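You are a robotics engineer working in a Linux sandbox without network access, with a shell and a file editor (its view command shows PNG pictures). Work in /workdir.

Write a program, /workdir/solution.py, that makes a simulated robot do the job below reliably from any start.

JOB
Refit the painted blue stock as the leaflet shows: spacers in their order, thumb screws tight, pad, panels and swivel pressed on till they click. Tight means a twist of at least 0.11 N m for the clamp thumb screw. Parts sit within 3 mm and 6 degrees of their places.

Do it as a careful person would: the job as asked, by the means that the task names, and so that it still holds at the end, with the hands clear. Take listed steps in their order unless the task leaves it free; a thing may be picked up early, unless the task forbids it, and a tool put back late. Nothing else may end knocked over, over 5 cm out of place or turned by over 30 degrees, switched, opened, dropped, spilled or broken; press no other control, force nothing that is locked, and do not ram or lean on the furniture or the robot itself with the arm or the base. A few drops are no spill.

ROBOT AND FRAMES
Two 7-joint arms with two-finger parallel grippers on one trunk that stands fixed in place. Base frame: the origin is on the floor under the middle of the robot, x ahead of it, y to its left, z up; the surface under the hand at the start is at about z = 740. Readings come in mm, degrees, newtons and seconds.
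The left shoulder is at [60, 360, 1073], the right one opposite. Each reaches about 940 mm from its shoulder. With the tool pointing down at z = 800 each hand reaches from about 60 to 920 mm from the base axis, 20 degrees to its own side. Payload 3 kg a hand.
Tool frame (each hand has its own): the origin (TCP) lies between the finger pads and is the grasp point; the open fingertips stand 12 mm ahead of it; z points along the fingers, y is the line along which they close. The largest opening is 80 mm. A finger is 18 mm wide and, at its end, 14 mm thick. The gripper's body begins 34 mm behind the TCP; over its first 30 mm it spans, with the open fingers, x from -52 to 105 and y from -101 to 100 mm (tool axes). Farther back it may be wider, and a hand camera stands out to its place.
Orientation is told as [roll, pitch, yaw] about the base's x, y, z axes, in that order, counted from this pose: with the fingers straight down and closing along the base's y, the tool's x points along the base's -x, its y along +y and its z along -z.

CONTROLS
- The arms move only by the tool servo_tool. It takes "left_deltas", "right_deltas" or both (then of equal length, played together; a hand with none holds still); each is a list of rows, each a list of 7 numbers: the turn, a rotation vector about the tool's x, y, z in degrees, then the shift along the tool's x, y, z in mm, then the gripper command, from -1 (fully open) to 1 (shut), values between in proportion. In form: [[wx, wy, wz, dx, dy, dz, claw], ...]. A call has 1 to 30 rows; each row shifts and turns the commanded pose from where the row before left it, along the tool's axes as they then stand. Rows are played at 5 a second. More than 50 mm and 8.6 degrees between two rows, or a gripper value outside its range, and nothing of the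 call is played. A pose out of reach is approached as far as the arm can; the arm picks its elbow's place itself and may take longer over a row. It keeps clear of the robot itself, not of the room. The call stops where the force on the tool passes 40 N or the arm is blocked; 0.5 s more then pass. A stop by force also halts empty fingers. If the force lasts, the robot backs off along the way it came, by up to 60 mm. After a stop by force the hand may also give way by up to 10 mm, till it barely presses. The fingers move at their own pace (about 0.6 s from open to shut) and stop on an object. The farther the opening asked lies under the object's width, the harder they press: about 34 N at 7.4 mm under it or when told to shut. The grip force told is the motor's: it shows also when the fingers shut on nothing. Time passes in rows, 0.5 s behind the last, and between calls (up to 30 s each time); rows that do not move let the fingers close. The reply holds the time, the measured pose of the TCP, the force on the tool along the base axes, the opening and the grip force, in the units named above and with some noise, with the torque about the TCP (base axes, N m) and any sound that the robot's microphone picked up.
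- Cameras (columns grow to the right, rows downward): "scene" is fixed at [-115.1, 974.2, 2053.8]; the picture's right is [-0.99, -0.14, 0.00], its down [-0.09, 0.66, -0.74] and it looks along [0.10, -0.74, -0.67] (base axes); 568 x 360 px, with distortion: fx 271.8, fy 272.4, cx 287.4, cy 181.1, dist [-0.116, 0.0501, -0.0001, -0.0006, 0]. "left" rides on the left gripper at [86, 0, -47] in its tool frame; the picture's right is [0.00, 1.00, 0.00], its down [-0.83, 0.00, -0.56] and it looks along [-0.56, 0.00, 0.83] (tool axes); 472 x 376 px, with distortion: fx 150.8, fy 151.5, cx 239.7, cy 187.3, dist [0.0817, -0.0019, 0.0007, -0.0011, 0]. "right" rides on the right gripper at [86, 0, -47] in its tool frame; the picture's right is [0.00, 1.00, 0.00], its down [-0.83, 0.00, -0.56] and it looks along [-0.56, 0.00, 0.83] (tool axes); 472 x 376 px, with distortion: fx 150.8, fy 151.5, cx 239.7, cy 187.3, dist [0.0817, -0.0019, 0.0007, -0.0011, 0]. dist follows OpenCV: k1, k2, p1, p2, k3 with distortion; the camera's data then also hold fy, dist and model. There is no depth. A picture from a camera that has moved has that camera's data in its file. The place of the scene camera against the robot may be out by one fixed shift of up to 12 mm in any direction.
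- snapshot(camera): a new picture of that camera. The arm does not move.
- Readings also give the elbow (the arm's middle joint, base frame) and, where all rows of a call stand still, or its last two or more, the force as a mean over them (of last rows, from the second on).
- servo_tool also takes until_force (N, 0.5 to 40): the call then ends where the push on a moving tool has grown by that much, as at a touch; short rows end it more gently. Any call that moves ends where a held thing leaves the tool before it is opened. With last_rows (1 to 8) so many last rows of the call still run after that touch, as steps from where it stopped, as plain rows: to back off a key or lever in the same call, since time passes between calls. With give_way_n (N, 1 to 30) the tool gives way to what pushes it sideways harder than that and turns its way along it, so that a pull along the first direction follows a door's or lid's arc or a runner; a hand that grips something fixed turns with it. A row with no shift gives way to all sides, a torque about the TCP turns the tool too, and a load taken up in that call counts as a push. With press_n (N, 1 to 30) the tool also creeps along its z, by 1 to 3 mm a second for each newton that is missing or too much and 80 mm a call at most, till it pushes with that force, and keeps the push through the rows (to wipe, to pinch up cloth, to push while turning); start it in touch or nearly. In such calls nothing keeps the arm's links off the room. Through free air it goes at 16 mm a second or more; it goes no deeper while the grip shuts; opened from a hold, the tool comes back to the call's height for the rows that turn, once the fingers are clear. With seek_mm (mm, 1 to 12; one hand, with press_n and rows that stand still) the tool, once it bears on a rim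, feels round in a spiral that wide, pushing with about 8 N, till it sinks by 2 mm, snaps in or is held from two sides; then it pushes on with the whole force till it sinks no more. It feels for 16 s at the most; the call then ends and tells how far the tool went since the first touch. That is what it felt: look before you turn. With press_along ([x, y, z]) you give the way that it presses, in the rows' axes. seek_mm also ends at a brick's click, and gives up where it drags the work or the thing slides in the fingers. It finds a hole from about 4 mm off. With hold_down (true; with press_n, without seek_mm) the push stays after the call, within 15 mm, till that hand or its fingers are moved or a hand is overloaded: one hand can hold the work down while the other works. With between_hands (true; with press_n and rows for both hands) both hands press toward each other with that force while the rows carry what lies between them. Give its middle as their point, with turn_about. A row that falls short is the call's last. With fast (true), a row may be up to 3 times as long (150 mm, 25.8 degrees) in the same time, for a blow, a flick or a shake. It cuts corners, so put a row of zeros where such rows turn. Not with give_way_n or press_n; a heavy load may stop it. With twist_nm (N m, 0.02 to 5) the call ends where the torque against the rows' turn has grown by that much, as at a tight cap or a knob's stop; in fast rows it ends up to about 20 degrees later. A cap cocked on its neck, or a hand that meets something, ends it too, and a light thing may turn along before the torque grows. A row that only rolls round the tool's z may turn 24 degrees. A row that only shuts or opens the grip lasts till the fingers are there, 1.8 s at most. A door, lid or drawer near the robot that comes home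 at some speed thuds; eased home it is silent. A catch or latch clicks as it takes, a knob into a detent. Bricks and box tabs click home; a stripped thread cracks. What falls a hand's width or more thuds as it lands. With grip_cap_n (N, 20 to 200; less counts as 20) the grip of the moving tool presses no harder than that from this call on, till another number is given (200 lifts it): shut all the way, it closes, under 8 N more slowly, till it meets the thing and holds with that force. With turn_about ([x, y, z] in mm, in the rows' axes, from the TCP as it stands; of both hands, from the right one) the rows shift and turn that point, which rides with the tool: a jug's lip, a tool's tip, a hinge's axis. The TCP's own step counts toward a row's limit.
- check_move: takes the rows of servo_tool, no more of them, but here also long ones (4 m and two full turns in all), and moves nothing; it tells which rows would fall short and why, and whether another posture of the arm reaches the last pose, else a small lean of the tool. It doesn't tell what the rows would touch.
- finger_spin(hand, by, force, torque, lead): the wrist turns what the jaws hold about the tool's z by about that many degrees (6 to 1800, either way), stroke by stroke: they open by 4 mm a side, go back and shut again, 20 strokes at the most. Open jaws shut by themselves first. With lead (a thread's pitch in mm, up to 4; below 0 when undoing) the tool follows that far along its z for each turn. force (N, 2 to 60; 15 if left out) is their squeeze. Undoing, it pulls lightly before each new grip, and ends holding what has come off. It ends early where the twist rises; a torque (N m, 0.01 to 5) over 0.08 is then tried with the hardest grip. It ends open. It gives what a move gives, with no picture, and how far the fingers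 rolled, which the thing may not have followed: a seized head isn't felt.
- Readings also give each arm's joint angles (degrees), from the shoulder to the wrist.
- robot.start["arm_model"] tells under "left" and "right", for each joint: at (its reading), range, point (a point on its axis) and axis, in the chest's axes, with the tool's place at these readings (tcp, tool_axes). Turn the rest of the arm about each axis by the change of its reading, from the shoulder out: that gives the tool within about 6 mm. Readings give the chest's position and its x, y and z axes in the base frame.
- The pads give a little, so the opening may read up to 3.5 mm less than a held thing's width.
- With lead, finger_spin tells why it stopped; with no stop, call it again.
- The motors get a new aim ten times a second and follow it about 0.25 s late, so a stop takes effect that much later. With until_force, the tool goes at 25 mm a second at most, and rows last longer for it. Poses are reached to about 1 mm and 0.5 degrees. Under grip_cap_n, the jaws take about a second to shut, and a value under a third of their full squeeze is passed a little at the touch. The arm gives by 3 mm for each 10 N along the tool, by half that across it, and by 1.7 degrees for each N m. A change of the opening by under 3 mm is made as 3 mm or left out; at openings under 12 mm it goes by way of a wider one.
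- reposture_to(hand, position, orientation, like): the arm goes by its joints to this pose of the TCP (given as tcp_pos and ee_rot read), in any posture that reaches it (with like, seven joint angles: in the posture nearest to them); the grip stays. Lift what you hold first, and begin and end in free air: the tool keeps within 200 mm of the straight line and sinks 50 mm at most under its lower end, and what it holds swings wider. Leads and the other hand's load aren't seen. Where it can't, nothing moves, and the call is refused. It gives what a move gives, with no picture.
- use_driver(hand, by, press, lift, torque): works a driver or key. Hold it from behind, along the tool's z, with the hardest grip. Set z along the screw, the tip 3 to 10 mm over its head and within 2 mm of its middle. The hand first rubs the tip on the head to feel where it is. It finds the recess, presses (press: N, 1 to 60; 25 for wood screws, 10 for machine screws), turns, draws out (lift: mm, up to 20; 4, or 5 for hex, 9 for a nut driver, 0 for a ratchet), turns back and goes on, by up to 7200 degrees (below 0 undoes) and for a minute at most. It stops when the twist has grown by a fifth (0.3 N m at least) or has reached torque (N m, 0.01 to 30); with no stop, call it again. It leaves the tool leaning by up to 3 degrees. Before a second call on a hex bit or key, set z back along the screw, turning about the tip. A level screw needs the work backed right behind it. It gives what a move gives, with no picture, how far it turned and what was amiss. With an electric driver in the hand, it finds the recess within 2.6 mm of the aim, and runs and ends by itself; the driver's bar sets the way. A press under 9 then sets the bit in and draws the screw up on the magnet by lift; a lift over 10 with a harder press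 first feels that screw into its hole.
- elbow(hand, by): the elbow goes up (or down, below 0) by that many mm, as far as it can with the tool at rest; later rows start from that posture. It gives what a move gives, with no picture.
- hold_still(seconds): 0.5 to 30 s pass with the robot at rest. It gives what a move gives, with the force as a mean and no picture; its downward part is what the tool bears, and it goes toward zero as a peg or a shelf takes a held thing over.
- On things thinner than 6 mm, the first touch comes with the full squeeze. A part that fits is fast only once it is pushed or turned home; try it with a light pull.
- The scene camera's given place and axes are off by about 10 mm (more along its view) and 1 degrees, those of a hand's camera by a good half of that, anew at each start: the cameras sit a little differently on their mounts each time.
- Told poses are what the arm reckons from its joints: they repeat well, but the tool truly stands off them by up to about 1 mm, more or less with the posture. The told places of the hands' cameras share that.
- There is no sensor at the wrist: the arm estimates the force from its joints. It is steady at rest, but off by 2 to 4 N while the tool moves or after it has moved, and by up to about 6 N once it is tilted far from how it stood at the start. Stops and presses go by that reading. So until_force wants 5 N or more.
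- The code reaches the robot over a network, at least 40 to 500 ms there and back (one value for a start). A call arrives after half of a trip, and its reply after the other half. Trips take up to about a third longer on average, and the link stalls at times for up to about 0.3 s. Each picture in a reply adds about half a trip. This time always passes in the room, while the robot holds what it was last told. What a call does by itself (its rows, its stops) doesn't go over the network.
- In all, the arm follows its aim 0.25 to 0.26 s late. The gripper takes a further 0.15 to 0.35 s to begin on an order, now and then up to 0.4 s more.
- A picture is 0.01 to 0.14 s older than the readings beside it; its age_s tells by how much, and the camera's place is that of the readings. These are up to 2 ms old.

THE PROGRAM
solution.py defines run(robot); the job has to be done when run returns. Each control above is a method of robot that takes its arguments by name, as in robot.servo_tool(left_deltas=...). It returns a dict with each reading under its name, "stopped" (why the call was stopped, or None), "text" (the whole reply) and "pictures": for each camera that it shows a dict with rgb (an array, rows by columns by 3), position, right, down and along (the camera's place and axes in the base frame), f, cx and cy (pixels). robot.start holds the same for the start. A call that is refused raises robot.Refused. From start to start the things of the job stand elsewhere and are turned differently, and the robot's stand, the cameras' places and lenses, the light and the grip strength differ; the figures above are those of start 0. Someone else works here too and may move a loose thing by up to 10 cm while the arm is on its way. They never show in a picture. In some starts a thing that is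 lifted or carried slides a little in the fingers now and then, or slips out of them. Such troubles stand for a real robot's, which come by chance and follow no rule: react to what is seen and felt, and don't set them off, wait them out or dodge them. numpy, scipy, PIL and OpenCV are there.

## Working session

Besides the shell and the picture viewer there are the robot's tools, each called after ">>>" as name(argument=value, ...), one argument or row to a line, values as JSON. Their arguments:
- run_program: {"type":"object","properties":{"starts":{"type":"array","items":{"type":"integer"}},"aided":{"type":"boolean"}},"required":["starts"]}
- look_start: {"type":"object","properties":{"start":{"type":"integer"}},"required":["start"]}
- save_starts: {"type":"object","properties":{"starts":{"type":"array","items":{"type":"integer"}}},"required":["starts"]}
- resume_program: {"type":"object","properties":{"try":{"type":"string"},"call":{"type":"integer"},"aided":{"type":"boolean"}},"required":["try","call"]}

Start 0 reads:
time_s: 0.0
left_tcp_pos: [568.6, 155.4, 1098.7]
left_ee_rot: [0.0, 0.0, 0.0]
left_ft_force: [0.0, 0.0, 0.0]
left_moment: [0.0, 0.0, 0.0]
left_grip_width: 80.0
left_grasp_force: 0.1
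left_joint angles: [17.0, -1.0, 4.9, 115.6, 0.1, 65.4, 21.9]
left_elbow: [131.1, 331.0, 1390.0]
right_tcp_pos: [634.3, -284.5, 1050.6]
right_ee_rot: [0.0, -0.1, 0.1]
right_ft_force: [0.0, 0.0, 0.0]
right_moment: [0.0, 0.0, 0.0]
right_grip_width: 80.0
right_grasp_force: 0.0
right_joint angles: [5.6, 6.4, 2.0, 113.6, -0.3, 60.0, 7.6]
right_elbow: [176.1, -345.8, 1378.0]
chest position: [-0.1, 0.0, 1073.0]
chest axes: [[1.0, 0.0, 0.0], [0.0, 1.0, 0.0], [0.0, 0.0, 1.0]]
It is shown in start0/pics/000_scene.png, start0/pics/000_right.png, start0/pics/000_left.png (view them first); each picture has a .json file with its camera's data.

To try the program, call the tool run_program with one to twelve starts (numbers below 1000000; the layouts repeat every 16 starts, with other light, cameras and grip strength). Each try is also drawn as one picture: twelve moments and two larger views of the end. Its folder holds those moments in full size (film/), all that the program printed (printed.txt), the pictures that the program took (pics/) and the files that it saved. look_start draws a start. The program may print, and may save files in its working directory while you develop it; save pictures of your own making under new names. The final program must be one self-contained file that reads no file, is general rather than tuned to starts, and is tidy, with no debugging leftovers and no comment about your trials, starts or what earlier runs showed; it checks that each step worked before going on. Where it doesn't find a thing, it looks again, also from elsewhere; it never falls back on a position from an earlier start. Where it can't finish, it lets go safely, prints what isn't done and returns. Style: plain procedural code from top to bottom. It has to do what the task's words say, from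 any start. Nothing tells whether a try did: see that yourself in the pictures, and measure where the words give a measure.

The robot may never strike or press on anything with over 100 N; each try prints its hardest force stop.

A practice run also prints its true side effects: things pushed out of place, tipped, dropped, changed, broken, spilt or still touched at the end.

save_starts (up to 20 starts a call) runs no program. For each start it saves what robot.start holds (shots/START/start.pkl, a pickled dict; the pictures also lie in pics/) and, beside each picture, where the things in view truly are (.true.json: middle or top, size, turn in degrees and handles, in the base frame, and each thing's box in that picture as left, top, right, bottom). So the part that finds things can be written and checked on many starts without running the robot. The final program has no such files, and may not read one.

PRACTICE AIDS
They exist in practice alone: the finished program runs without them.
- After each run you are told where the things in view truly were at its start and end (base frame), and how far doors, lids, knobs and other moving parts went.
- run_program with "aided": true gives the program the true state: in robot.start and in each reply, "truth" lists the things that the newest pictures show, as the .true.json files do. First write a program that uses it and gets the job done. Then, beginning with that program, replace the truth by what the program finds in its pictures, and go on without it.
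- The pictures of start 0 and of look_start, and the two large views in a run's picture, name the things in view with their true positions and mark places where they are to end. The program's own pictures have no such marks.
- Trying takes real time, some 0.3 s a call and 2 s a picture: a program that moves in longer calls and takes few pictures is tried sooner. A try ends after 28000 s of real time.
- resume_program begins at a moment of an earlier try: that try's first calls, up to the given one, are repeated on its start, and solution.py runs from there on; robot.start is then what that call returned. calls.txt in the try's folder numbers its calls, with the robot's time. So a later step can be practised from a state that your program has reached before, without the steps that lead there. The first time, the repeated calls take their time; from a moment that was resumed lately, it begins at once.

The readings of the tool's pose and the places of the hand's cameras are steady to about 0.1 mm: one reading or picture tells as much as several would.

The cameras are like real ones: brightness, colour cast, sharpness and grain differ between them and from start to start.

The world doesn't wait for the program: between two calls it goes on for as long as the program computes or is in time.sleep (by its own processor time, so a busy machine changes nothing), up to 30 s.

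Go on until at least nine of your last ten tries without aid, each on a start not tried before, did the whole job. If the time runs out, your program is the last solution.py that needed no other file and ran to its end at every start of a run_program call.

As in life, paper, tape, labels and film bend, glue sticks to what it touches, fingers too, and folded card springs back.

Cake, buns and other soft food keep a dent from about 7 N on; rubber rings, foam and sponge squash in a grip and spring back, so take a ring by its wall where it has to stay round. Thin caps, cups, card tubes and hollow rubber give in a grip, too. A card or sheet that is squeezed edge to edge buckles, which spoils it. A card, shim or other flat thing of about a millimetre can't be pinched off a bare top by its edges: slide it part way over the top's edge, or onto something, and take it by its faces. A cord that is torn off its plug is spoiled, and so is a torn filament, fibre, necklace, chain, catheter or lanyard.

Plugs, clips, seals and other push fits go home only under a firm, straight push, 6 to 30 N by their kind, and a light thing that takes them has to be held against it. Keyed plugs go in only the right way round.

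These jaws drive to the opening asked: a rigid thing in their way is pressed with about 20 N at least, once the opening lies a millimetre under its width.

```bash
cd /workdir; ls -laR . | head -50; for f in start0/pics/*.json; do echo $f; cat $f; echo; done; nproc; free -g; python3 --version
```

```text
.:
total 16
drwxr-xr-x  4 agent agent 4096 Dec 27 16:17 .
drwxr-xr-x 22 root  root  4096 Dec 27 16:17 ..
drwxr-xr-x  2 agent agent 4096 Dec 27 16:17 pics
drwxr-xr-x  3 agent agent 4096 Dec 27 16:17 start0

./pics:
total 8
drwxr-xr-x 2 agent agent 4096 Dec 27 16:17 .
drwxr-xr-x 4 agent agent 4096 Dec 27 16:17 ..

./start0:
total 12
drwxr-xr-x 3 agent agent 4096 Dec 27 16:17 .
drwxr-xr-x 4 agent agent 4096 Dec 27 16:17 ..
drwxr-xr-x 2 agent agent 4096 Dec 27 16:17 pics

./start0/pics:
total 816
drwxr-xr-x 2 agent agent   4096 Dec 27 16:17 .
drwxr-xr-x 3 agent agent   4096 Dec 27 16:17 ..
-rw-r--r-- 1 agent agent    272 Jan  1  1970 000_left.json
-rw-r--r-- 1 agent agent 224064 Jan  1  1970 000_left.png
-rw-r--r-- 1 agent agent    273 Jan  1  1970 000_right.json
-rw-r--r-- 1 agent agent 263870 Jan  1  1970 000_right.png
-rw-r--r-- 1 agent agent    276 Jan  1  1970 000_scene.json
-rw-r--r-- 1 agent agent 321662 Jan  1  1970 000_scene.png
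start0/pics/000_left.json
{"position": [482.7, 156.0, 1146.6], "right": [-0.0006, 1.0, 0.0006], "down": [0.8283, 0.0001, 0.5603], "along": [0.5603, 0.0009, -0.8283], "f": 150.8, "cx": 239.7, "cy": 187.3, "fy": 151.5, "dist": [0.0817, -0.0019, 0.0007, -0.0011, 0], "model": "radial", "age_s": 0.025}
start0/pics/000_right.json
{"position": [549.2, -285.0, 1098.1], "right": [-0.0016, 1.0, 0.0003], "down": [0.8277, 0.0011, 0.5613], "along": [0.5613, 0.0011, -0.8277], "f": 150.8, "cx": 239.7, "cy": 187.3, "fy": 151.5, "dist": [0.0817, -0.0019, 0.0007, -0.0011, 0], "model": "radial", "age_s": 0.049}
start0/pics/000_scene.json
{"position": [-115.1, 974.2, 2053.8], "right": [-0.9906, -0.1371, 0.0], "down": [-0.0919, 0.664, -0.7421], "along": [0.1018, -0.7351, -0.6703], "f": 271.8, "cx": 287.4, "cy": 181.1, "fy": 272.4, "dist": [-0.116, 0.0501, -0.0001, -0.0006, 0], "model": "radial", "age_s": 0.046}
2
               total        used        free      shared  buff/cache   available
Mem:               3           0           3           0           0           3
Swap:              0           0           0
Python 3.13.15
```

View /workdir/start0/pics/000_scene.png

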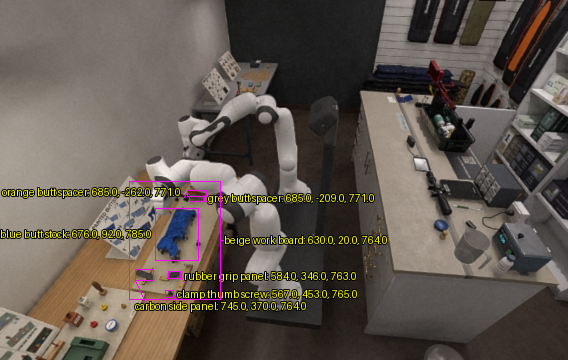

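View /workdir/start0/pics/000_right.png

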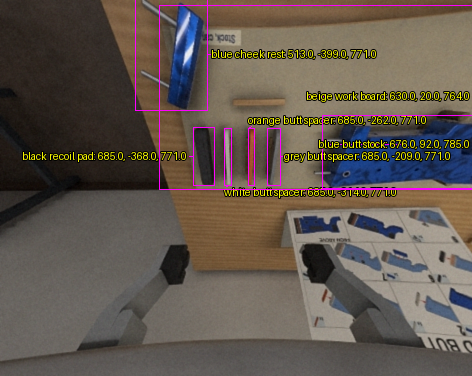

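View /workdir/start0/pics/000_left.png

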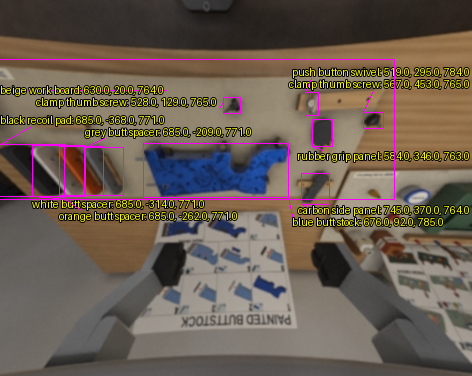

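>>> save_starts(
  starts=[0,1,2,3,4,5,6,7,8,9,10,11,12,13,14,15],
)

```text
shots/0: start.pkl, pics/000_scene.true.json, pics/000_right.true.json, pics/000_left.true.json
shots/1: start.pkl, pics/000_scene.true.json, pics/000_right.true.json, pics/000_left.true.json
shots/2: start.pkl, pics/000_scene.true.json, pics/000_right.true.json, pics/000_left.true.json
shots/3: start.pkl, pics/000_scene.true.json, pics/000_right.true.json, pics/000_left.true.json
shots/4: start.pkl, pics/000_scene.true.json, pics/000_right.true.json, pics/000_left.true.json
shots/5: start.pkl, pics/000_scene.true.json, pics/000_right.true.json, pics/000_left.true.json
shots/6: start.pkl, pics/000_scene.true.json, pics/000_right.true.json, pics/000_left.true.json
shots/7: start.pkl, pics/000_scene.true.json, pics/000_right.true.json, pics/000_left.true.json
shots/8: start.pkl, pics/000_scene.true.json, pics/000_right.true.json, pics/000_left.true.json
shots/9: start.pkl, pics/000_scene.true.json, pics/000_right.true.json, pics/000_left.true.json
shots/10: start.pkl, pics/000_scene.true.json, pics/000_right.true.json, pics/000_left.true.json
shots/11: start.pkl, pics/000_scene.true.json, pics/000_right.true.json, pics/000_left.true.json
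shots/12: start.pkl, pics/000_scene.true.json, pics/000_right.true.json, pics/000_left.true.json
shots/13: start.pkl, pics/000_scene.true.json, pics/000_right.true.json, pics/000_left.true.json
shots/14: start.pkl, pics/000_scene.true.json, pics/000_right.true.json, pics/000_left.true.json
shots/15: start.pkl, pics/000_scene.true.json, pics/000_right.true.json, pics/000_left.true.json
```

```bash
cd /workdir; ls -la shots/0 shots/0/pics; for f in shots/0/pics/*.true.json; do echo $f; cat $f; echo; done; python3 -c "
import pickle
d=pickle.load(open('shots/0/start.pkl','rb'))
for k,v in d.items():
    if k=='pictures':
        for c,p in v.items(): print(c,{kk:(vv if kk!='rgb' else vv.shape) for kk,vv in p.items()})
    else: print(k,v)
"; pip list 2>/dev/null
```

```text
shots/0:
total 1656
drwxr-xr-x  3 agent agent    4096 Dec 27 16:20 .
drwxr-xr-x 18 agent agent    4096 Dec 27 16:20 ..
drwxr-xr-x  2 agent agent    4096 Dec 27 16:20 pics
-rw-r--r--  1 agent agent 1683185 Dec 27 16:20 start.pkl

shots/0/pics:
total 820
drwxr-xr-x 2 agent agent   4096 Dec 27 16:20 .
drwxr-xr-x 3 agent agent   4096 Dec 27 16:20 ..
-rw-r--r-- 1 agent agent    272 Jan  1  1970 000_left.json
-rw-r--r-- 1 agent agent 210195 Jan  1  1970 000_left.png
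-rw-r--r-- 1 agent agent   2102 Jan  1  1970 000_left.true.json
-rw-r--r-- 1 agent agent    273 Jan  1  1970 000_right.json
-rw-r--r-- 1 agent agent 267732 Jan  1  1970 000_right.png
-rw-r--r-- 1 agent agent   1992 Jan  1  1970 000_right.true.json
-rw-r--r-- 1 agent agent    276 Jan  1  1970 000_scene.json
-rw-r--r-- 1 agent agent 320146 Jan  1  1970 000_scene.png
-rw-r--r-- 1 agent agent   1995 Jan  1  1970 000_scene.true.json
shots/0/pics/000_left.true.json
{"time_s": 0.0, "things": [{"name": "white butt spacer", "centre": [685.0, -314.0, 771.0], "size": [135.0, 39.0, 8.0], "yaw": 0.0, "tilt": 90, "foot_top_z": [752.0, 791.0], "box": [32, 145, 84, 196]}, {"name": "grey butt spacer", "centre": [685.0, -209.0, 771.0], "size": [135.0, 39.0, 8.0], "yaw": 0.0, "tilt": 90, "foot_top_z": [752.0, 791.0], "box": [85, 147, 123, 195]}, {"name": "orange butt spacer", "centre": [685.0, -262.0, 771.0], "size": [135.0, 39.0, 8.0], "yaw": 0.0, "tilt": 90, "foot_top_z": [752.0, 791.0], "box": [59, 146, 103, 195]}, {"name": "blue cheek rest", "centre": [513.0, -399.0, 771.0], "size": [120.0, 79.0, 38.0], "yaw": 156.0, "tilt": 0, "foot_top_z": [752.0, 790.0]}, {"name": "black recoil pad", "centre": [685.0, -368.0, 771.0], "size": [135.0, 39.0, 26.0], "yaw": 0.0, "tilt": 90, "foot_top_z": [752.0, 791.0], "box": [-1, 144, 64, 196]}, {"name": "clamp thumb screw", "centre": [567.0, 453.0, 765.0], "size": [27.0, 27.0, 37.0], "yaw": 56.0, "tilt": 90, "foot_top_z": [752.0, 779.0], "box": [363, 112, 383, 128]}, {"name": "clamp thumb screw", "centre": [528.0, 129.0, 765.0], "size": [27.0, 27.0, 37.0], "yaw": -60.0, "tilt": 90, "foot_top_z": [752.0, 779.0], "box": [223, 97, 240, 113]}, {"name": "carbon side panel", "centre": [745.0, 370.0, 764.0], "size": [110.0, 32.0, 17.0], "yaw": 167.0, "tilt":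 6, "foot_top_z": [750.0, 778.0], "box": [301, 173, 329, 204]}, {"name": "rubber grip panel", "centre": [584.0, 346.0, 763.0], "size": [38.0, 58.0, 20.0], "yaw": 107.0, "tilt": 25, "foot_top_z": [744.0, 781.0], "box": [312, 119, 332, 146]}, {"name": "push button swivel", "centre": [519.0, 295.0, 784.0], "size": [38.0, 14.0, 41.0], "yaw": 0.0, "tilt": 0, "foot_top_z": [764.0, 805.0], "box": [305, 92, 318, 115]}, {"name": "blue butt stock", "centre": [676.0, 92.0, 785.0], "size": [335.0, 138.0, 38.0], "yaw": -90.0, "tilt": 0, "foot_top_z": [766.0, 804.0], "box": [143, 143, 288, 197]}, {"name": "beige work board", "centre": [630.0, 20.0, 764.0], "size": [860.0, 310.0, 48.0], "yaw": -90.0, "tilt": 0, "foot_top_z": [740.0, 788.0], "box": [-17, 59, 394, 199]}]}
shots/0/pics/000_right.true.json
{"time_s": 0.0, "things": [{"name": "white butt spacer", "centre": [685.0, -314.0, 771.0], "size": [135.0, 39.0, 8.0], "yaw": 0.0, "tilt": 90, "foot_top_z": [752.0, 791.0], "box": [224, 128, 231, 185]}, {"name": "grey butt spacer", "centre": [685.0, -209.0, 771.0], "size": [135.0, 39.0, 8.0], "yaw": 0.0, "tilt": 90, "foot_top_z": [752.0, 791.0], "box": [267, 128, 280, 185]}, {"name": "orange butt spacer", "centre": [685.0, -262.0, 771.0], "size": [135.0, 39.0, 8.0], "yaw": 0.0, "tilt": 90, "foot_top_z": [752.0, 791.0], "box": [248, 128, 254, 185]}, {"name": "blue cheek rest", "centre": [513.0, -399.0, 771.0], "size": [120.0, 79.0, 38.0], "yaw": 156.0, "tilt": 0, "foot_top_z": [752.0, 790.0], "box": [135, -2, 207, 110]}, {"name": "black recoil pad", "centre": [685.0, -368.0, 771.0], "size": [135.0, 39.0, 26.0], "yaw": 0.0, "tilt": 90, "foot_top_z": [752.0, 791.0], "box": [193, 127, 214, 185]}, {"name": "clamp thumb screw", "centre": [567.0, 453.0, 765.0], "size": [27.0, 27.0, 37.0], "yaw":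 56.0, "tilt": 90, "foot_top_z": [752.0, 779.0]}, {"name": "clamp thumb screw", "centre": [528.0, 129.0, 765.0], "size": [27.0, 27.0, 37.0], "yaw": -60.0, "tilt": 90, "foot_top_z": [752.0, 779.0]}, {"name": "carbon side panel", "centre": [745.0, 370.0, 764.0], "size": [110.0, 32.0, 17.0], "yaw": 167.0, "tilt": 6, "foot_top_z": [750.0, 778.0]}, {"name": "rubber grip panel", "centre": [584.0, 346.0, 763.0], "size": [38.0, 58.0, 20.0], "yaw": 107.0, "tilt": 25, "foot_top_z": [744.0, 781.0]}, {"name": "push button swivel", "centre": [519.0, 295.0, 784.0], "size": [38.0, 14.0, 41.0], "yaw": 0.0, "tilt": 0, "foot_top_z": [764.0, 805.0]}, {"name": "blue butt stock", "centre": [676.0, 92.0, 785.0], "size": [335.0, 138.0, 38.0], "yaw": -90.0, "tilt": 0, "foot_top_z": [766.0, 804.0], "box": [322, 115, 489, 188]}, {"name": "beige work board", "centre": [630.0, 20.0, 764.0], "size": [860.0, 310.0, 48.0], "yaw": -90.0, "tilt": 0, "foot_top_z": [740.0, 788.0], "box": [159, 5, 501, 189]}]}
shots/0/pics/000_scene.true.json
{"time_s": 0.0, "things": [{"name": "white butt spacer", "centre": [685.0, -314.0, 771.0], "size": [135.0, 39.0, 8.0], "yaw": 0.0, "tilt": 90, "foot_top_z": [752.0, 791.0]}, {"name": "grey butt spacer", "centre": [685.0, -209.0, 771.0], "size": [135.0, 39.0, 8.0], "yaw": 0.0, "tilt": 90, "foot_top_z": [752.0, 791.0], "box": [189, 196, 204, 201]}, {"name": "orange butt spacer", "centre": [685.0, -262.0, 771.0], "size": [135.0, 39.0, 8.0], "yaw": 0.0, "tilt": 90, "foot_top_z": [752.0, 791.0], "box": [187, 190, 206, 196]}, {"name": "blue cheek rest", "centre": [513.0, -399.0, 771.0], "size": [120.0, 79.0, 38.0], "yaw": 156.0, "tilt": 0, "foot_top_z": [752.0, 790.0]}, {"name": "black recoil pad", "centre": [685.0, -368.0, 771.0], "size": [135.0, 39.0, 26.0], "yaw": 0.0, "tilt":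 90, "foot_top_z": [752.0, 791.0]}, {"name": "clamp thumb screw", "centre": [567.0, 453.0, 765.0], "size": [27.0, 27.0, 37.0], "yaw": 56.0, "tilt": 90, "foot_top_z": [752.0, 779.0], "box": [165, 290, 173, 297]}, {"name": "clamp thumb screw", "centre": [528.0, 129.0, 765.0], "size": [27.0, 27.0, 37.0], "yaw": -60.0, "tilt": 90, "foot_top_z": [752.0, 779.0]}, {"name": "carbon side panel", "centre": [745.0, 370.0, 764.0], "size": [110.0, 32.0, 17.0], "yaw": 167.0, "tilt": 6, "foot_top_z": [750.0, 778.0], "box": [135, 269, 153, 280]}, {"name": "rubber grip panel", "centre": [584.0, 346.0, 763.0], "size": [38.0, 58.0, 20.0], "yaw": 107.0, "tilt": 25, "foot_top_z": [744.0, 781.0], "box": [168, 271, 180, 278]}, {"name": "push button swivel", "centre": [519.0, 295.0, 784.0], "size": [38.0, 14.0, 41.0], "yaw": 0.0, "tilt": 0, "foot_top_z": [764.0, 805.0]}, {"name": "blue butt stock", "centre": [676.0, 92.0, 785.0], "size": [335.0, 138.0, 38.0], "yaw": -90.0, "tilt": 0, "foot_top_z": [766.0, 804.0], "box": [155, 208, 198, 260]}, {"name": "beige work board", "centre": [630.0, 20.0, 764.0], "size": [860.0, 310.0, 48.0], "yaw": -90.0, "tilt": 0, "foot_top_z": [740.0, 788.0], "box": [129, 181, 220, 299]}]}
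stopped None
text time_s: 0.0
left_tcp_pos: [568.6, 155.4, 1098.7]
left_ee_rot: [0.0, 0.0, 0.0]
left_ft_force: [0.0, 0.0, 0.0]
left_moment: [0.0, 0.0, 0.0]
left_grip_width: 80.0
left_grasp_force: 0.1
left_joint angles: [17.0, -1.0, 4.9, 115.6, 0.1, 65.4, 21.9]
left_elbow: [131.1, 331.0, 1390.0]
right_tcp_pos: [634.3, -284.5, 1050.6]
right_ee_rot: [0.0, -0.1, 0.1]
right_ft_force: [0.0, 0.0, 0.0]
right_moment: [0.0, 0.0, 0.0]
right_grip_width: 80.0
right_grasp_force: 0.0
right_joint angles: [5.6, 6.4, 2.0, 113.6, -0.3, 60.0, 7.6]
right_elbow: [176.1, -345.8, 1378.0]
chest position: [-0.1, 0.0, 1073.0]
chest axes: [[1.0, 0.0, 0.0], [0.0, 1.0, 0.0], [0.0, 0.0, 1.0]]
time_s 0.0
left_tcp_pos [568.6, 155.4, 1098.7]
left_ee_rot [0.0, 0.0, 0.0]
left_ft_force [0.0, 0.0, 0.0]
left_moment [0.0, 0.0, 0.0]
left_grip_width 80.0
left_grasp_force 0.1
left_joint angles [17.0, -1.0, 4.9, 115.6, 0.1, 65.4, 21.9]
left_elbow [131.1, 331.0, 1390.0]
right_tcp_pos [634.3, -284.5, 1050.6]
right_ee_rot [0.0, -0.1, 0.1]
right_ft_force [0.0, 0.0, 0.0]
right_moment [0.0, 0.0, 0.0]
right_grip_width 80.0
right_grasp_force 0.0
right_joint angles [5.6, 6.4, 2.0, 113.6, -0.3, 60.0, 7.6]
right_elbow [176.1, -345.8, 1378.0]
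chest position [-0.1, 0.0, 1073.0]
chest axes [[1.0, 0.0, 0.0], [0.0, 1.0, 0.0], [0.0, 0.0, 1.0]]
scene {'position': array([-115.1,  974.2, 2053.8]), 'right': array([-0.9906, -0.1371,  0.    ]), 'down': array([-0.0919,  0.664 , -0.7421]), 'along': array([ 0.1018, -0.7351, -0.6703]), 'f': 271.8, 'cx': 287.4, 'cy': 181.1, 'fy': 272.4, 'dist': array([-1.16e-01,  5.01e-02, -1.00e-04, -6.00e-04,  0.00e+00]), 'model': 'radial', 'age_s': 0.046, 'rgb': (360, 568, 3)}
right {'position': array([ 549.2, -285. , 1098.1]), 'right': array([-1.6e-03,  1.0e+00,  3.0e-04]), 'down': array([0.8277, 0.0011, 0.5613]), 'along': array([ 0.5613,  0.0011, -0.8277]), 'f': 150.8, 'cx': 239.7, 'cy': 187.3, 'fy': 151.5, 'dist': array([ 0.0817, -0.0019,  0.0007, -0.0011,  0.    ]), 'model': 'radial', 'age_s': 0.049, 'rgb': (376, 472, 3)}
left {'position': array([ 482.7,  156. , 1146.6]), 'right': array([-6.e-04,  1.e+00,  6.e-04]), 'down': array([8.283e-01, 1.000e-04, 5.603e-01]), 'along': array([ 0.5603,  0.0009, -0.8283]), 'f': 150.8, 'cx': 239.7, 'cy': 187.3, 'fy': 151.5, 'dist': array([ 0.0817, -0.0019,  0.0007, -0.0011,  0.    ]), 'model': 'radial', 'age_s': 0.025, 'rgb': (376, 472, 3)}
arm_model {'left': {'at': [16.98, -1.04, 4.91, 115.63, 0.08, 65.42, 21.87], 'range': [[-164.0, 164.0], [-99.0, 99.0], [-164.0, 164.0], [6.0, 174.0], [-164.0, 164.0], [-33.0, 179.0], [-209.0, 119.0]], 'point': [[60.0, 360.0, 0.0], [60.0, 360.0, 0.0], [54.5, 361.7, 315.9], [131.1, 330.9, 317.4], [487.0, 188.1, 232.6], [487.0, 188.1, 232.6], [568.6, 155.4, 125.6]], 'axis': [[0.0, 0.0, -1.0], [0.292, 0.9564, 0.0], [0.0173, -0.0053, -0.9998], [0.3728, 0.9279, 0.0015], [-0.844, 0.3384, 0.4162], [0.3722, 0.9281, 0.0003], [0.0002, -0.0004, 1.0]], 'slides': [False, False, False, False, False, False, False], 'tcp': [568.6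, 155.4, 25.6], 'tool_axes': [[-1.0, -0.0002, 0.0002], [-0.0002, 1.0, 0.0004], [-0.0002, 0.0004, -1.0]]}, 'right': {'at': [5.58, 6.37, 1.97, 113.61, -0.26, 59.96, 7.61], 'range': [[-164.0, 164.0], [-99.0, 99.0], [-164.0, 164.0], [6.0, 174.0], [-164.0, 164.0], [-33.0, 179.0], [-209.0, 119.0]], 'point': [[60.0, -360.0, 0.0], [60.0, -360.0, 0.0], [94.9, -356.6, 314.0], [176.2, -345.8, 304.9], [546.7, -296.3, 184.5], [546.7, -296.3, 184.5], [634.1, -284.6, 77.6]], 'axis': [[0.0, 0.0, 1.0], [-0.0973, 0.9953, 0.0], [0.1104, 0.0108, 0.9938], [-0.1312, 0.9914, 0.0038], [0.8585, 0.1155, -0.4996], [-0.1334, 0.9911, -0.0002], [0.0012, 0.0, -1.0]], 'slides': [False, False, False, False, False, False, False], 'tcp': [634.2, -284.6, -22.4], 'tool_axes': [[-1.0, -0.0011, -0.0012], [-0.0011, 1.0, 0.0], [0.0012, 0.0, -1.0]]}}
```

```bash
cd /workdir; cat > show_truth.py <<'E'
import json,sys
for s in range(16):
    th={}
    for c in ('left','right','scene'):
        d=json.load(open(f'shots/{s}/pics/000_{c}.true.json'))
        for i,t in enumerate(d['things']):
            th[(t['name'],tuple(t['centre']))]=t
    print('start',s)
    for k,t in th.items():
        print('   ',t['name'].ljust(20),t['centre'],t['size'],t['yaw'],t['tilt'],t['foot_top_z'],{k:v for k,v in t.items() if k not in('name','centre','size','yaw','tilt','foot_top_z','box')})
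E
python3 show_truth.py; python3 -c "
import numpy, scipy, cv2, PIL; print(numpy.__version__, scipy.__version__, cv2.__version__, PIL.__version__)
import importlib
for m in ['matplotlib','torch','sklearn','skimage','mujoco','numba']:
    try: importlib.import_module(m); print(m,'yes')
    except Exception as e: print(m,'no')
"; which gcc g++ cc
```

```text
start 0
    white butt spacer    [685.0, -314.0, 771.0] [135.0, 39.0, 8.0] 0.0 90 [752.0, 791.0] {}
    grey butt spacer     [685.0, -209.0, 771.0] [135.0, 39.0, 8.0] 0.0 90 [752.0, 791.0] {}
    orange butt spacer   [685.0, -262.0, 771.0] [135.0, 39.0, 8.0] 0.0 90 [752.0, 791.0] {}
    blue cheek rest      [513.0, -399.0, 771.0] [120.0, 79.0, 38.0] 156.0 0 [752.0, 790.0] {}
    black recoil pad     [685.0, -368.0, 771.0] [135.0, 39.0, 26.0] 0.0 90 [752.0, 791.0] {}
    clamp thumb screw    [567.0, 453.0, 765.0] [27.0, 27.0, 37.0] 56.0 90 [752.0, 779.0] {}
    clamp thumb screw    [528.0, 129.0, 765.0] [27.0, 27.0, 37.0] -60.0 90 [752.0, 779.0] {}
    carbon side panel    [745.0, 370.0, 764.0] [110.0, 32.0, 17.0] 167.0 6 [750.0, 778.0] {}
    rubber grip panel    [584.0, 346.0, 763.0] [38.0, 58.0, 20.0] 107.0 25 [744.0, 781.0] {}
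    push button swivel   [519.0, 295.0, 784.0] [38.0, 14.0, 41.0] 0.0 0 [764.0, 805.0] {}
    blue butt stock      [676.0, 92.0, 785.0] [335.0, 138.0, 38.0] -90.0 0 [766.0, 804.0] {}
    beige work board     [630.0, 20.0, 764.0] [860.0, 310.0, 48.0] -90.0 0 [740.0, 788.0] {}
start 1
    white butt spacer    [585.0, -214.0, 771.0] [135.0, 39.0, 8.0] 0.0 90 [752.0, 791.0] {}
    grey butt spacer     [585.0, -109.0, 771.0] [135.0, 39.0, 8.0] 0.0 90 [752.0, 791.0] {}
    orange butt spacer   [585.0, -162.0, 771.0] [135.0, 39.0, 8.0] 0.0 90 [752.0, 791.0] {}
    blue cheek rest      [417.0, -44.0, 771.0] [120.0, 79.0, 38.0] 140.0 0 [752.0, 790.0] {}
    black recoil pad     [585.0, -268.0, 771.0] [135.0, 39.0, 26.0] 0.0 90 [752.0, 791.0] {}
    clamp thumb screw    [358.0, 242.0, 749.0] [27.0, 27.0, 37.0] -129.0 67 [727.0, 772.0] {}
    clamp thumb screw    [474.0, 114.0, 765.0] [27.0, 27.0, 37.0] -51.0 90 [752.0, 779.0] {}
    carbon side panel    [637.0, 502.0, 764.0] [110.0, 32.0, 17.0] -179.0 0 [756.0, 773.0] {}
    rubber grip panel    [444.0, 339.0, 762.0] [38.0, 58.0, 20.0] 69.0 0 [752.0, 772.0] {}
    push button swivel   [419.0, 395.0, 784.0] [38.0, 14.0, 41.0] 0.0 0 [764.0, 805.0] {}
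    blue butt stock      [576.0, 192.0, 785.0] [335.0, 138.0, 38.0] -90.0 0 [766.0, 804.0] {}
    stock leaflet        [813.0, 136.0, 873.0] [420.0, 193.0, 265.0] -89.0 0 [740.0, 1005.0] {}
    beige work board     [530.0, 120.0, 764.0] [860.0, 310.0, 48.0] -90.0 0 [740.0, 788.0] {}
    wooden rod handle    [810.0, 595.0, 811.0] [24.0, 24.0, 110.0] -90.0 0 [756.0, 866.0] {}
start 2
    white butt spacer    [635.0, -264.0, 771.0] [135.0, 39.0, 8.0] 0.0 90 [752.0, 791.0] {}
    grey butt spacer     [635.0, -159.0, 771.0] [135.0, 39.0, 8.0] 0.0 90 [752.0, 791.0] {}
    orange butt spacer   [635.0, -212.0, 771.0] [135.0, 39.0, 8.0] 0.0 90 [752.0, 791.0] {}
    blue cheek rest      [466.0, -235.0, 771.0] [120.0, 79.0, 38.0] 93.0 0 [752.0, 790.0] {}
    black recoil pad     [635.0, -318.0, 771.0] [135.0, 39.0, 26.0] 0.0 90 [752.0, 791.0] {}
    clamp thumb screw    [739.0, 278.0, 765.0] [27.0, 27.0, 37.0] -77.0 90 [752.0, 779.0] {}
    clamp thumb screw    [459.0, 192.0, 765.0] [27.0, 27.0, 37.0] -54.0 90 [752.0, 779.0] {}
    carbon side panel    [680.0, 420.0, 764.0] [110.0, 32.0, 17.0] -90.0 0 [756.0, 773.0] {}
    rubber grip panel    [617.0, 392.0, 762.0] [38.0, 58.0, 20.0] -178.0 25 [745.0, 779.0] {}
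    push button swivel   [469.0, 345.0, 784.0] [38.0, 14.0, 41.0] 0.0 0 [764.0, 805.0] {}
    blue butt stock      [626.0, 143.0, 785.0] [335.0, 138.0, 38.0] -90.0 0 [766.0, 804.0] {}
    beige work board     [580.0, 70.0, 764.0] [860.0, 310.0, 48.0] -90.0 0 [740.0, 788.0] {}
start 3
    white butt spacer    [635.0, -364.0, 771.0] [135.0, 39.0, 8.0] 0.0 90 [752.0, 791.0] {}
    grey butt spacer     [635.0, -259.0, 771.0] [135.0, 39.0, 8.0] 0.0 90 [752.0, 791.0] {}
    orange butt spacer   [635.0, -312.0, 771.0] [135.0, 39.0, 8.0] 0.0 90 [752.0, 791.0] {}
    blue cheek rest      [458.0, -405.0, 771.0] [120.0, 79.0, 38.0] -170.0 0 [752.0, 790.0] {}
    black recoil pad     [635.0, -418.0, 771.0] [135.0, 39.0, 26.0] 0.0 90 [752.0, 791.0] {}
    clamp thumb screw    [766.0, 186.0, 749.0] [27.0, 27.0, 37.0] -37.0 67 [727.0, 772.0] {}
    clamp thumb screw    [477.0, 54.0, 766.0] [27.0, 27.0, 37.0] 89.0 90 [748.0, 784.0] {}
    carbon side panel    [755.0, 100.0, 748.0] [110.0, 32.0, 17.0] -87.0 29 [733.0, 764.0] {}
    rubber grip panel    [563.0, 367.0, 762.0] [38.0, 58.0, 20.0] -144.0 0 [752.0, 772.0] {}
    push button swivel   [469.0, 245.0, 784.0] [38.0, 14.0, 41.0] 0.0 0 [764.0, 805.0] {}
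    blue butt stock      [626.0, 43.0, 785.0] [335.0, 138.0, 38.0] -90.0 0 [766.0, 804.0] {}
    beige work board     [580.0, -30.0, 764.0] [860.0, 310.0, 48.0] -90.0 0 [740.0, 788.0] {}
start 4
    white butt spacer    [585.0, -214.0, 771.0] [135.0, 39.0, 8.0] 0.0 90 [752.0, 791.0] {}
    grey butt spacer     [585.0, -109.0, 771.0] [135.0, 39.0, 8.0] 0.0 90 [752.0, 791.0] {}
    orange butt spacer   [585.0, -162.0, 771.0] [135.0, 39.0, 8.0] 0.0 90 [752.0, 791.0] {}
    blue cheek rest      [413.0, 1.0, 771.0] [120.0, 79.0, 38.0] 151.0 0 [752.0, 790.0] {}
    black recoil pad     [585.0, -268.0, 771.0] [135.0, 39.0, 26.0] 0.0 90 [752.0, 791.0] {}
    clamp thumb screw    [513.0, 422.0, 766.0] [27.0, 27.0, 37.0] -32.0 90 [750.0, 781.0] {}
    clamp thumb screw    [501.0, 502.0, 766.0] [27.0, 27.0, 37.0] -54.0 90 [747.0, 784.0] {}
    carbon side panel    [698.0, 448.0, 755.0] [110.0, 32.0, 17.0] 47.0 23 [732.0, 777.0] {}
    rubber grip panel    [369.0, 286.0, 756.0] [38.0, 58.0, 20.0] 52.0 28 [731.0, 781.0] {}
    push button swivel   [419.0, 395.0, 784.0] [38.0, 14.0, 41.0] 0.0 0 [764.0, 805.0] {}
    blue butt stock      [576.0, 193.0, 785.0] [335.0, 138.0, 38.0] -90.0 0 [766.0, 804.0] {}
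    beige work board     [530.0, 120.0, 764.0] [860.0, 310.0, 48.0] -90.0 0 [740.0, 788.0] {}
    stock leaflet        [844.0, 108.0, 873.0] [420.0, 193.0, 265.0] -87.0 0 [740.0, 1005.0] {}
start 5
    white butt spacer    [685.0, -264.0, 771.0] [135.0, 39.0, 8.0] 0.0 90 [752.0, 791.0] {}
    grey butt spacer     [685.0, -159.0, 771.0] [135.0, 39.0, 8.0] 0.0 90 [752.0, 791.0] {}
    orange butt spacer   [685.0, -212.0, 771.0] [135.0, 39.0, 8.0] 0.0 90 [752.0, 791.0] {}
    blue cheek rest      [523.0, -3.0, 771.0] [120.0, 79.0, 38.0] 88.0 0 [752.0, 790.0] {}
    black recoil pad     [685.0, -318.0, 771.0] [135.0, 39.0, 26.0] 0.0 90 [752.0, 791.0] {}
    clamp thumb screw    [492.0, 499.0, 766.0] [27.0, 27.0, 37.0] -131.0 90 [751.0, 780.0] {}
    clamp thumb screw    [573.0, 384.0, 762.0] [27.0, 27.0, 37.0] -104.0 66 [739.0, 785.0] {}
    carbon side panel    [697.0, 355.0, 760.0] [110.0, 32.0, 17.0] 167.0 0 [752.0, 769.0] {}
    rubber grip panel    [795.0, 322.0, 750.0] [38.0, 58.0, 20.0] -1.0 25 [733.0, 767.0] {}
    push button swivel   [519.0, 345.0, 784.0] [38.0, 14.0, 41.0] 0.0 0 [764.0, 805.0] {}
    blue butt stock      [676.0, 143.0, 785.0] [335.0, 138.0, 38.0] -90.0 0 [766.0, 804.0] {}
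    beige work board     [630.0, 70.0, 764.0] [860.0, 310.0, 48.0] -90.0 0 [740.0, 788.0] {}
    brass rod guide      [765.0, 595.0, 767.0] [20.0, 20.0, 30.0] -90.0 0 [752.0, 782.0] {}
    wooden rod handle    [910.0, 545.0, 811.0] [24.0, 24.0, 110.0] -90.0 0 [756.0, 866.0] {}
start 6
    white butt spacer    [635.0, -214.0, 771.0] [135.0, 39.0, 8.0] 0.0 90 [752.0, 791.0] {}
    grey butt spacer     [635.0, -109.0, 771.0] [135.0, 39.0, 8.0] 0.0 90 [752.0, 791.0] {}
    orange butt spacer   [635.0, -162.0, 771.0] [135.0, 39.0, 8.0] 0.0 90 [752.0, 791.0] {}
    blue cheek rest      [465.0, 4.0, 771.0] [120.0, 79.0, 38.0] -140.0 0 [752.0, 790.0] {}
    black recoil pad     [635.0, -268.0, 771.0] [135.0, 39.0, 26.0] 0.0 90 [752.0, 791.0] {}
    clamp thumb screw    [613.0, 410.0, 765.0] [27.0, 27.0, 37.0] 114.0 90 [752.0, 779.0] {}
    clamp thumb screw    [459.0, 283.0, 765.0] [27.0, 27.0, 37.0] -36.0 90 [752.0, 779.0] {}
    carbon side panel    [740.0, 430.0, 755.0] [110.0, 32.0, 17.0] -118.0 23 [732.0, 777.0] {}
    rubber grip panel    [412.0, 458.0, 750.0] [38.0, 58.0, 20.0] 168.0 25 [733.0, 768.0] {}
    push button swivel   [469.0, 395.0, 784.0] [38.0, 14.0, 41.0] 0.0 0 [764.0, 805.0] {}
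    blue butt stock      [626.0, 193.0, 785.0] [335.0, 138.0, 38.0] -90.0 0 [766.0, 804.0] {}
    beige work board     [580.0, 120.0, 764.0] [860.0, 310.0, 48.0] -90.0 0 [740.0, 788.0] {}
start 7
    white butt spacer    [685.0, -314.0, 771.0] [135.0, 39.0, 8.0] 0.0 90 [752.0, 791.0] {}
    grey butt spacer     [685.0, -209.0, 771.0] [135.0, 39.0, 8.0] 0.0 90 [752.0, 791.0] {}
    orange butt spacer   [685.0, -262.0, 771.0] [135.0, 39.0, 8.0] 0.0 90 [752.0, 791.0] {}
    blue cheek rest      [539.0, 49.0, 771.0] [120.0, 79.0, 38.0] 92.0 0 [752.0, 790.0] {}
    black recoil pad     [685.0, -368.0, 771.0] [135.0, 39.0, 26.0] 0.0 90 [752.0, 791.0] {}
    clamp thumb screw    [767.0, 289.0, 765.0] [27.0, 27.0, 37.0] -115.0 90 [752.0, 779.0] {}
    clamp thumb screw    [503.0, 224.0, 765.0] [27.0, 27.0, 37.0] 75.0 90 [752.0, 779.0] {}
    carbon side panel    [769.0, 380.0, 757.0] [110.0, 32.0, 17.0] -49.0 15 [736.0, 777.0] {}
    rubber grip panel    [559.0, 407.0, 762.0] [38.0, 58.0, 20.0] -12.0 0 [752.0, 772.0] {}
    push button swivel   [519.0, 295.0, 784.0] [38.0, 14.0, 41.0] 0.0 0 [764.0, 805.0] {}
    blue butt stock      [676.0, 93.0, 785.0] [335.0, 138.0, 38.0] -90.0 0 [766.0, 804.0] {}
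    beige work board     [630.0, 20.0, 764.0] [860.0, 310.0, 48.0] -90.0 0 [740.0, 788.0] {}
start 8
    white butt spacer    [535.0, -214.0, 771.0] [135.0, 39.0, 8.0] 0.0 90 [752.0, 791.0] {}
    grey butt spacer     [535.0, -109.0, 771.0] [135.0, 39.0, 8.0] 0.0 90 [752.0, 791.0] {}
    orange butt spacer   [535.0, -162.0, 771.0] [135.0, 39.0, 8.0] 0.0 90 [752.0, 791.0] {}
    blue cheek rest      [367.0, -49.0, 771.0] [120.0, 79.0, 38.0] 85.0 0 [752.0, 790.0] {}
    black recoil pad     [535.0, -268.0, 771.0] [135.0, 39.0, 26.0] 0.0 90 [752.0, 791.0] {}
    clamp thumb screw    [371.0, 358.0, 765.0] [27.0, 27.0, 37.0] -6.0 90 [752.0, 779.0] {}
    clamp thumb screw    [336.0, 214.0, 765.0] [27.0, 27.0, 37.0] -55.0 90 [752.0, 779.0] {}
    carbon side panel    [537.0, 502.0, 764.0] [110.0, 32.0, 17.0] -140.0 0 [756.0, 773.0] {}
    rubber grip panel    [321.0, 278.0, 756.0] [38.0, 58.0, 20.0] 91.0 23 [733.0, 778.0] {}
    push button swivel   [369.0, 395.0, 784.0] [38.0, 14.0, 41.0] 0.0 0 [764.0, 805.0] {}
    blue butt stock      [526.0, 192.0, 785.0] [335.0, 138.0, 38.0] -90.0 0 [766.0, 804.0] {}
    beige work board     [480.0, 120.0, 764.0] [860.0, 310.0, 48.0] -90.0 0 [740.0, 788.0] {}
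    stock leaflet        [805.0, 179.0, 873.0] [420.0, 193.0, 265.0] -101.0 0 [740.0, 1005.0] {}
start 9
    white butt spacer    [685.0, -364.0, 771.0] [135.0, 39.0, 8.0] 0.0 90 [752.0, 791.0] {}
    grey butt spacer     [685.0, -259.0, 771.0] [135.0, 39.0, 8.0] 0.0 90 [752.0, 791.0] {}
    orange butt spacer   [685.0, -312.0, 771.0] [135.0, 39.0, 8.0] 0.0 90 [752.0, 791.0] {}
    blue cheek rest      [503.0, -279.0, 771.0] [120.0, 79.0, 38.0] -100.0 0 [752.0, 790.0] {}
    black recoil pad     [685.0, -418.0, 771.0] [135.0, 39.0, 26.0] 0.0 90 [752.0, 791.0] {}
    clamp thumb screw    [647.0, 413.0, 753.0] [27.0, 27.0, 37.0] -7.0 90 [740.0, 767.0] {}
    clamp thumb screw    [470.0, 35.0, 754.0] [27.0, 27.0, 37.0] 132.0 93 [734.0, 774.0] {}
    carbon side panel    [780.0, 280.0, 755.0] [110.0, 32.0, 17.0] 31.0 15 [734.0, 776.0] {}
    rubber grip panel    [482.0, 393.0, 757.0] [38.0, 58.0, 20.0] -21.0 20 [736.0, 778.0] {}
    push button swivel   [519.0, 245.0, 784.0] [38.0, 14.0, 41.0] 0.0 0 [764.0, 805.0] {}
    blue butt stock      [676.0, 42.0, 785.0] [335.0, 138.0, 38.0] -90.0 0 [766.0, 804.0] {}
    beige work board     [630.0, -30.0, 764.0] [860.0, 310.0, 48.0] -90.0 0 [740.0, 788.0] {}
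start 10
    white butt spacer    [685.0, -264.0, 771.0] [135.0, 39.0, 8.0] 0.0 90 [752.0, 791.0] {}
    grey butt spacer     [685.0, -159.0, 771.0] [135.0, 39.0, 8.0] 0.0 90 [752.0, 791.0] {}
    orange butt spacer   [685.0, -212.0, 771.0] [135.0, 39.0, 8.0] 0.0 90 [752.0, 791.0] {}
    blue cheek rest      [505.0, -42.0, 771.0] [120.0, 79.0, 38.0] 41.0 0 [752.0, 790.0] {}
    black recoil pad     [685.0, -318.0, 771.0] [135.0, 39.0, 26.0] 0.0 90 [752.0, 791.0] {}
    clamp thumb screw    [477.0, 475.0, 765.0] [27.0, 27.0, 37.0] -105.0 90 [752.0, 779.0] {}
    clamp thumb screw    [579.0, 106.0, 765.0] [27.0, 27.0, 37.0] 53.0 90 [752.0, 779.0] {}
    carbon side panel    [789.0, 401.0, 755.0] [110.0, 32.0, 17.0] -163.0 11 [736.0, 774.0] {}
    rubber grip panel    [554.0, 252.0, 762.0] [38.0, 58.0, 20.0] 21.0 0 [752.0, 772.0] {}
    push button swivel   [519.0, 345.0, 784.0] [38.0, 14.0, 41.0] 0.0 0 [764.0, 805.0] {}
    blue butt stock      [676.0, 142.0, 785.0] [335.0, 138.0, 38.0] -90.0 0 [766.0, 804.0] {}
    beige work board     [630.0, 70.0, 764.0] [860.0, 310.0, 48.0] -90.0 0 [740.0, 788.0] {}
start 11
    white butt spacer    [585.0, -364.0, 771.0] [135.0, 39.0, 8.0] 0.0 90 [752.0, 791.0] {}
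    grey butt spacer     [585.0, -259.0, 771.0] [135.0, 39.0, 8.0] 0.0 90 [752.0, 791.0] {}
    orange butt spacer   [585.0, -312.0, 771.0] [135.0, 39.0, 8.0] 0.0 90 [752.0, 791.0] {}
    blue cheek rest      [432.0, -436.0, 771.0] [120.0, 79.0, 38.0] 103.0 0 [752.0, 790.0] {}
    black recoil pad     [585.0, -418.0, 771.0] [135.0, 39.0, 26.0] 0.0 90 [752.0, 791.0] {}
    clamp thumb screw    [526.0, 247.0, 765.0] [27.0, 27.0, 37.0] 147.0 90 [752.0, 779.0] {}
    clamp thumb screw    [481.0, 343.0, 761.0] [27.0, 27.0, 37.0] 156.0 67 [739.0, 784.0] {}
    carbon side panel    [415.0, 144.0, 760.0] [110.0, 32.0, 17.0] -77.0 0 [752.0, 769.0] {}
    rubber grip panel    [662.0, 319.0, 763.0] [38.0, 58.0, 20.0] -47.0 25 [744.0, 782.0] {}
    push button swivel   [419.0, 245.0, 784.0] [38.0, 14.0, 41.0] 0.0 0 [764.0, 805.0] {}
    blue butt stock      [576.0, 43.0, 785.0] [335.0, 138.0, 38.0] -90.0 0 [766.0, 804.0] {}
    beige work board     [530.0, -30.0, 764.0] [860.0, 310.0, 48.0] -90.0 0 [740.0, 788.0] {}
    brass rod guide      [665.0, 495.0, 767.0] [20.0, 20.0, 30.0] -90.0 0 [752.0, 782.0] {}
start 12
    white butt spacer    [635.0, -264.0, 771.0] [135.0, 39.0, 8.0] 0.0 90 [752.0, 791.0] {}
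    grey butt spacer     [635.0, -159.0, 771.0] [135.0, 39.0, 8.0] 0.0 90 [752.0, 791.0] {}
    orange butt spacer   [635.0, -212.0, 771.0] [135.0, 39.0, 8.0] 0.0 90 [752.0, 791.0] {}
    blue cheek rest      [470.0, -28.0, 771.0] [120.0, 79.0, 38.0] 66.0 0 [752.0, 790.0] {}
    black recoil pad     [635.0, -318.0, 771.0] [135.0, 39.0, 26.0] 0.0 90 [752.0, 791.0] {}
    clamp thumb screw    [535.0, 351.0, 766.0] [27.0, 27.0, 37.0] -147.0 90 [751.0, 780.0] {}
    clamp thumb screw    [508.0, 258.0, 766.0] [27.0, 27.0, 37.0] -112.0 90 [747.0, 784.0] {}
    carbon side panel    [743.0, 431.0, 755.0] [110.0, 32.0, 17.0] 129.0 23 [732.0, 777.0] {}
    rubber grip panel    [632.0, 403.0, 762.0] [38.0, 58.0, 20.0] 132.0 0 [752.0, 772.0] {}
    push button swivel   [469.0, 345.0, 784.0] [38.0, 14.0, 41.0] 0.0 0 [764.0, 805.0] {}
    blue butt stock      [626.0, 143.0, 785.0] [335.0, 138.0, 38.0] -90.0 0 [766.0, 804.0] {}
    beige work board     [580.0, 70.0, 764.0] [860.0, 310.0, 48.0] -90.0 0 [740.0, 788.0] {}
    stock leaflet        [911.0, 48.0, 873.0] [420.0, 193.0, 265.0] -93.0 0 [740.0, 1005.0] {}
start 13
    white butt spacer    [635.0, -264.0, 771.0] [135.0, 39.0, 8.0] 0.0 90 [752.0, 791.0] {}
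    grey butt spacer     [635.0, -159.0, 771.0] [135.0, 39.0, 8.0] 0.0 90 [752.0, 791.0] {}
    orange butt spacer   [635.0, -212.0, 771.0] [135.0, 39.0, 8.0] 0.0 90 [752.0, 791.0] {}
    blue cheek rest      [469.0, -338.0, 771.0] [120.0, 79.0, 38.0] 114.0 0 [752.0, 790.0] {}
    black recoil pad     [635.0, -318.0, 771.0] [135.0, 39.0, 26.0] 0.0 90 [752.0, 791.0] {}
    clamp thumb screw    [616.0, 449.0, 765.0] [27.0, 27.0, 37.0] -62.0 90 [752.0, 779.0] {}
    clamp thumb screw    [517.0, 158.0, 765.0] [27.0, 27.0, 37.0] 10.0 90 [752.0, 779.0] {}
    carbon side panel    [729.0, 435.0, 756.0] [110.0, 32.0, 17.0] -177.0 12 [736.0, 776.0] {}
    rubber grip panel    [482.0, 258.0, 762.0] [38.0, 58.0, 20.0] 125.0 0 [752.0, 772.0] {}
    push button swivel   [469.0, 345.0, 784.0] [38.0, 14.0, 41.0] 0.0 0 [764.0, 805.0] {}
    blue butt stock      [626.0, 143.0, 785.0] [335.0, 138.0, 38.0] -90.0 0 [766.0, 804.0] {}
    beige work board     [580.0, 70.0, 764.0] [860.0, 310.0, 48.0] -90.0 0 [740.0, 788.0] {}
    stock leaflet        [918.0, 30.0, 873.0] [420.0, 193.0, 265.0] -88.0 0 [740.0, 1005.0] {}
start 14
    white butt spacer    [585.0, -364.0, 771.0] [135.0, 39.0, 8.0] 0.0 90 [752.0, 791.0] {}
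    grey butt spacer     [585.0, -259.0, 771.0] [135.0, 39.0, 8.0] 0.0 90 [752.0, 791.0] {}
    orange butt spacer   [585.0, -312.0, 771.0] [135.0, 39.0, 8.0] 0.0 90 [752.0, 791.0] {}
    blue cheek rest      [419.0, 22.0, 771.0] [120.0, 79.0, 38.0] 163.0 0 [752.0, 790.0] {}
    black recoil pad     [585.0, -418.0, 771.0] [135.0, 39.0, 26.0] 0.0 90 [752.0, 791.0] {}
    clamp thumb screw    [531.0, 268.0, 765.0] [27.0, 27.0, 37.0] 119.0 90 [752.0, 779.0] {}
    clamp thumb screw    [690.0, 341.0, 765.0] [27.0, 27.0, 37.0] -45.0 90 [752.0, 779.0] {}
    carbon side panel    [630.0, 320.0, 764.0] [110.0, 32.0, 17.0] -90.0 0 [756.0, 773.0] {}
    rubber grip panel    [496.0, 356.0, 762.0] [38.0, 58.0, 20.0] 88.0 0 [752.0, 772.0] {}
    push button swivel   [419.0, 245.0, 784.0] [38.0, 14.0, 41.0] 0.0 0 [764.0, 805.0] {}
    blue butt stock      [576.0, 43.0, 785.0] [335.0, 138.0, 38.0] -90.0 0 [766.0, 804.0] {}
    beige work board     [530.0, -30.0, 764.0] [860.0, 310.0, 48.0] -90.0 0 [740.0, 788.0] {}
    stock leaflet        [842.0, -49.0, 873.0] [420.0, 193.0, 265.0] -89.0 0 [740.0, 1005.0] {}
start 15
    white butt spacer    [635.0, -314.0, 771.0] [135.0, 39.0, 8.0] 0.0 90 [752.0, 791.0] {}
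    grey butt spacer     [635.0, -209.0, 771.0] [135.0, 39.0, 8.0] 0.0 90 [752.0, 791.0] {}
    orange butt spacer   [635.0, -262.0, 771.0] [135.0, 39.0, 8.0] 0.0 90 [752.0, 791.0] {}
    blue cheek rest      [480.0, 9.0, 771.0] [120.0, 79.0, 38.0] 118.0 0 [752.0, 790.0] {}
    black recoil pad     [635.0, -368.0, 771.0] [135.0, 39.0, 26.0] 0.0 90 [752.0, 791.0] {}
    clamp thumb screw    [592.0, 300.0, 766.0] [27.0, 27.0, 37.0] -168.0 90 [750.0, 781.0] {}
    clamp thumb screw    [504.0, 348.0, 766.0] [27.0, 27.0, 37.0] -15.0 90 [749.0, 782.0] {}
    carbon side panel    [746.0, 376.0, 755.0] [110.0, 32.0, 17.0] 41.0 23 [732.0, 777.0] {}
    rubber grip panel    [484.0, 162.0, 762.0] [38.0, 58.0, 20.0] 160.0 0 [752.0, 772.0] {}
    blue butt stock      [626.0, 92.0, 785.0] [335.0, 138.0, 38.0] -90.0 0 [766.0, 804.0] {}
    beige work board     [580.0, 20.0, 764.0] [860.0, 310.0, 48.0] -90.0 0 [740.0, 788.0] {}
    stock leaflet        [908.0, 17.0, 873.0] [420.0, 193.0, 265.0] -84.0 0 [740.0, 1005.0] {}
    wooden rod handle    [860.0, 495.0, 811.0] [24.0, 24.0, 110.0] -90.0 0 [756.0, 866.0] {}
2.3.5 1.16.1 4.12.0 12.3.0
matplotlib no
torch no
sklearn no
skimage no
mujoco yes
numba nowhich: no gcc in (/usr/local/sbin:/usr/local/bin:/usr/sbin:/usr/bin:/sbin:/bin)
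which: no g++ in (/usr/local/sbin:/usr/local/bin:/usr/sbin:/usr/bin:/sbin:/bin)
which: no cc in (/usr/local/sbin:/usr/local/bin:/usr/sbin:/usr/bin:/sbin:/bin)
```

```bash
cd /workdir; mkdir -p v; python3 -c "
from PIL import Image
for c in ('left','right','scene'):
    im=Image.open(f'shots/0/pics/000_{c}.png'); im.resize((im.width*3,im.height*3),Image.LANCZOS).save(f'v/s0_{c}.png')
"
```

```text
(no output)
```

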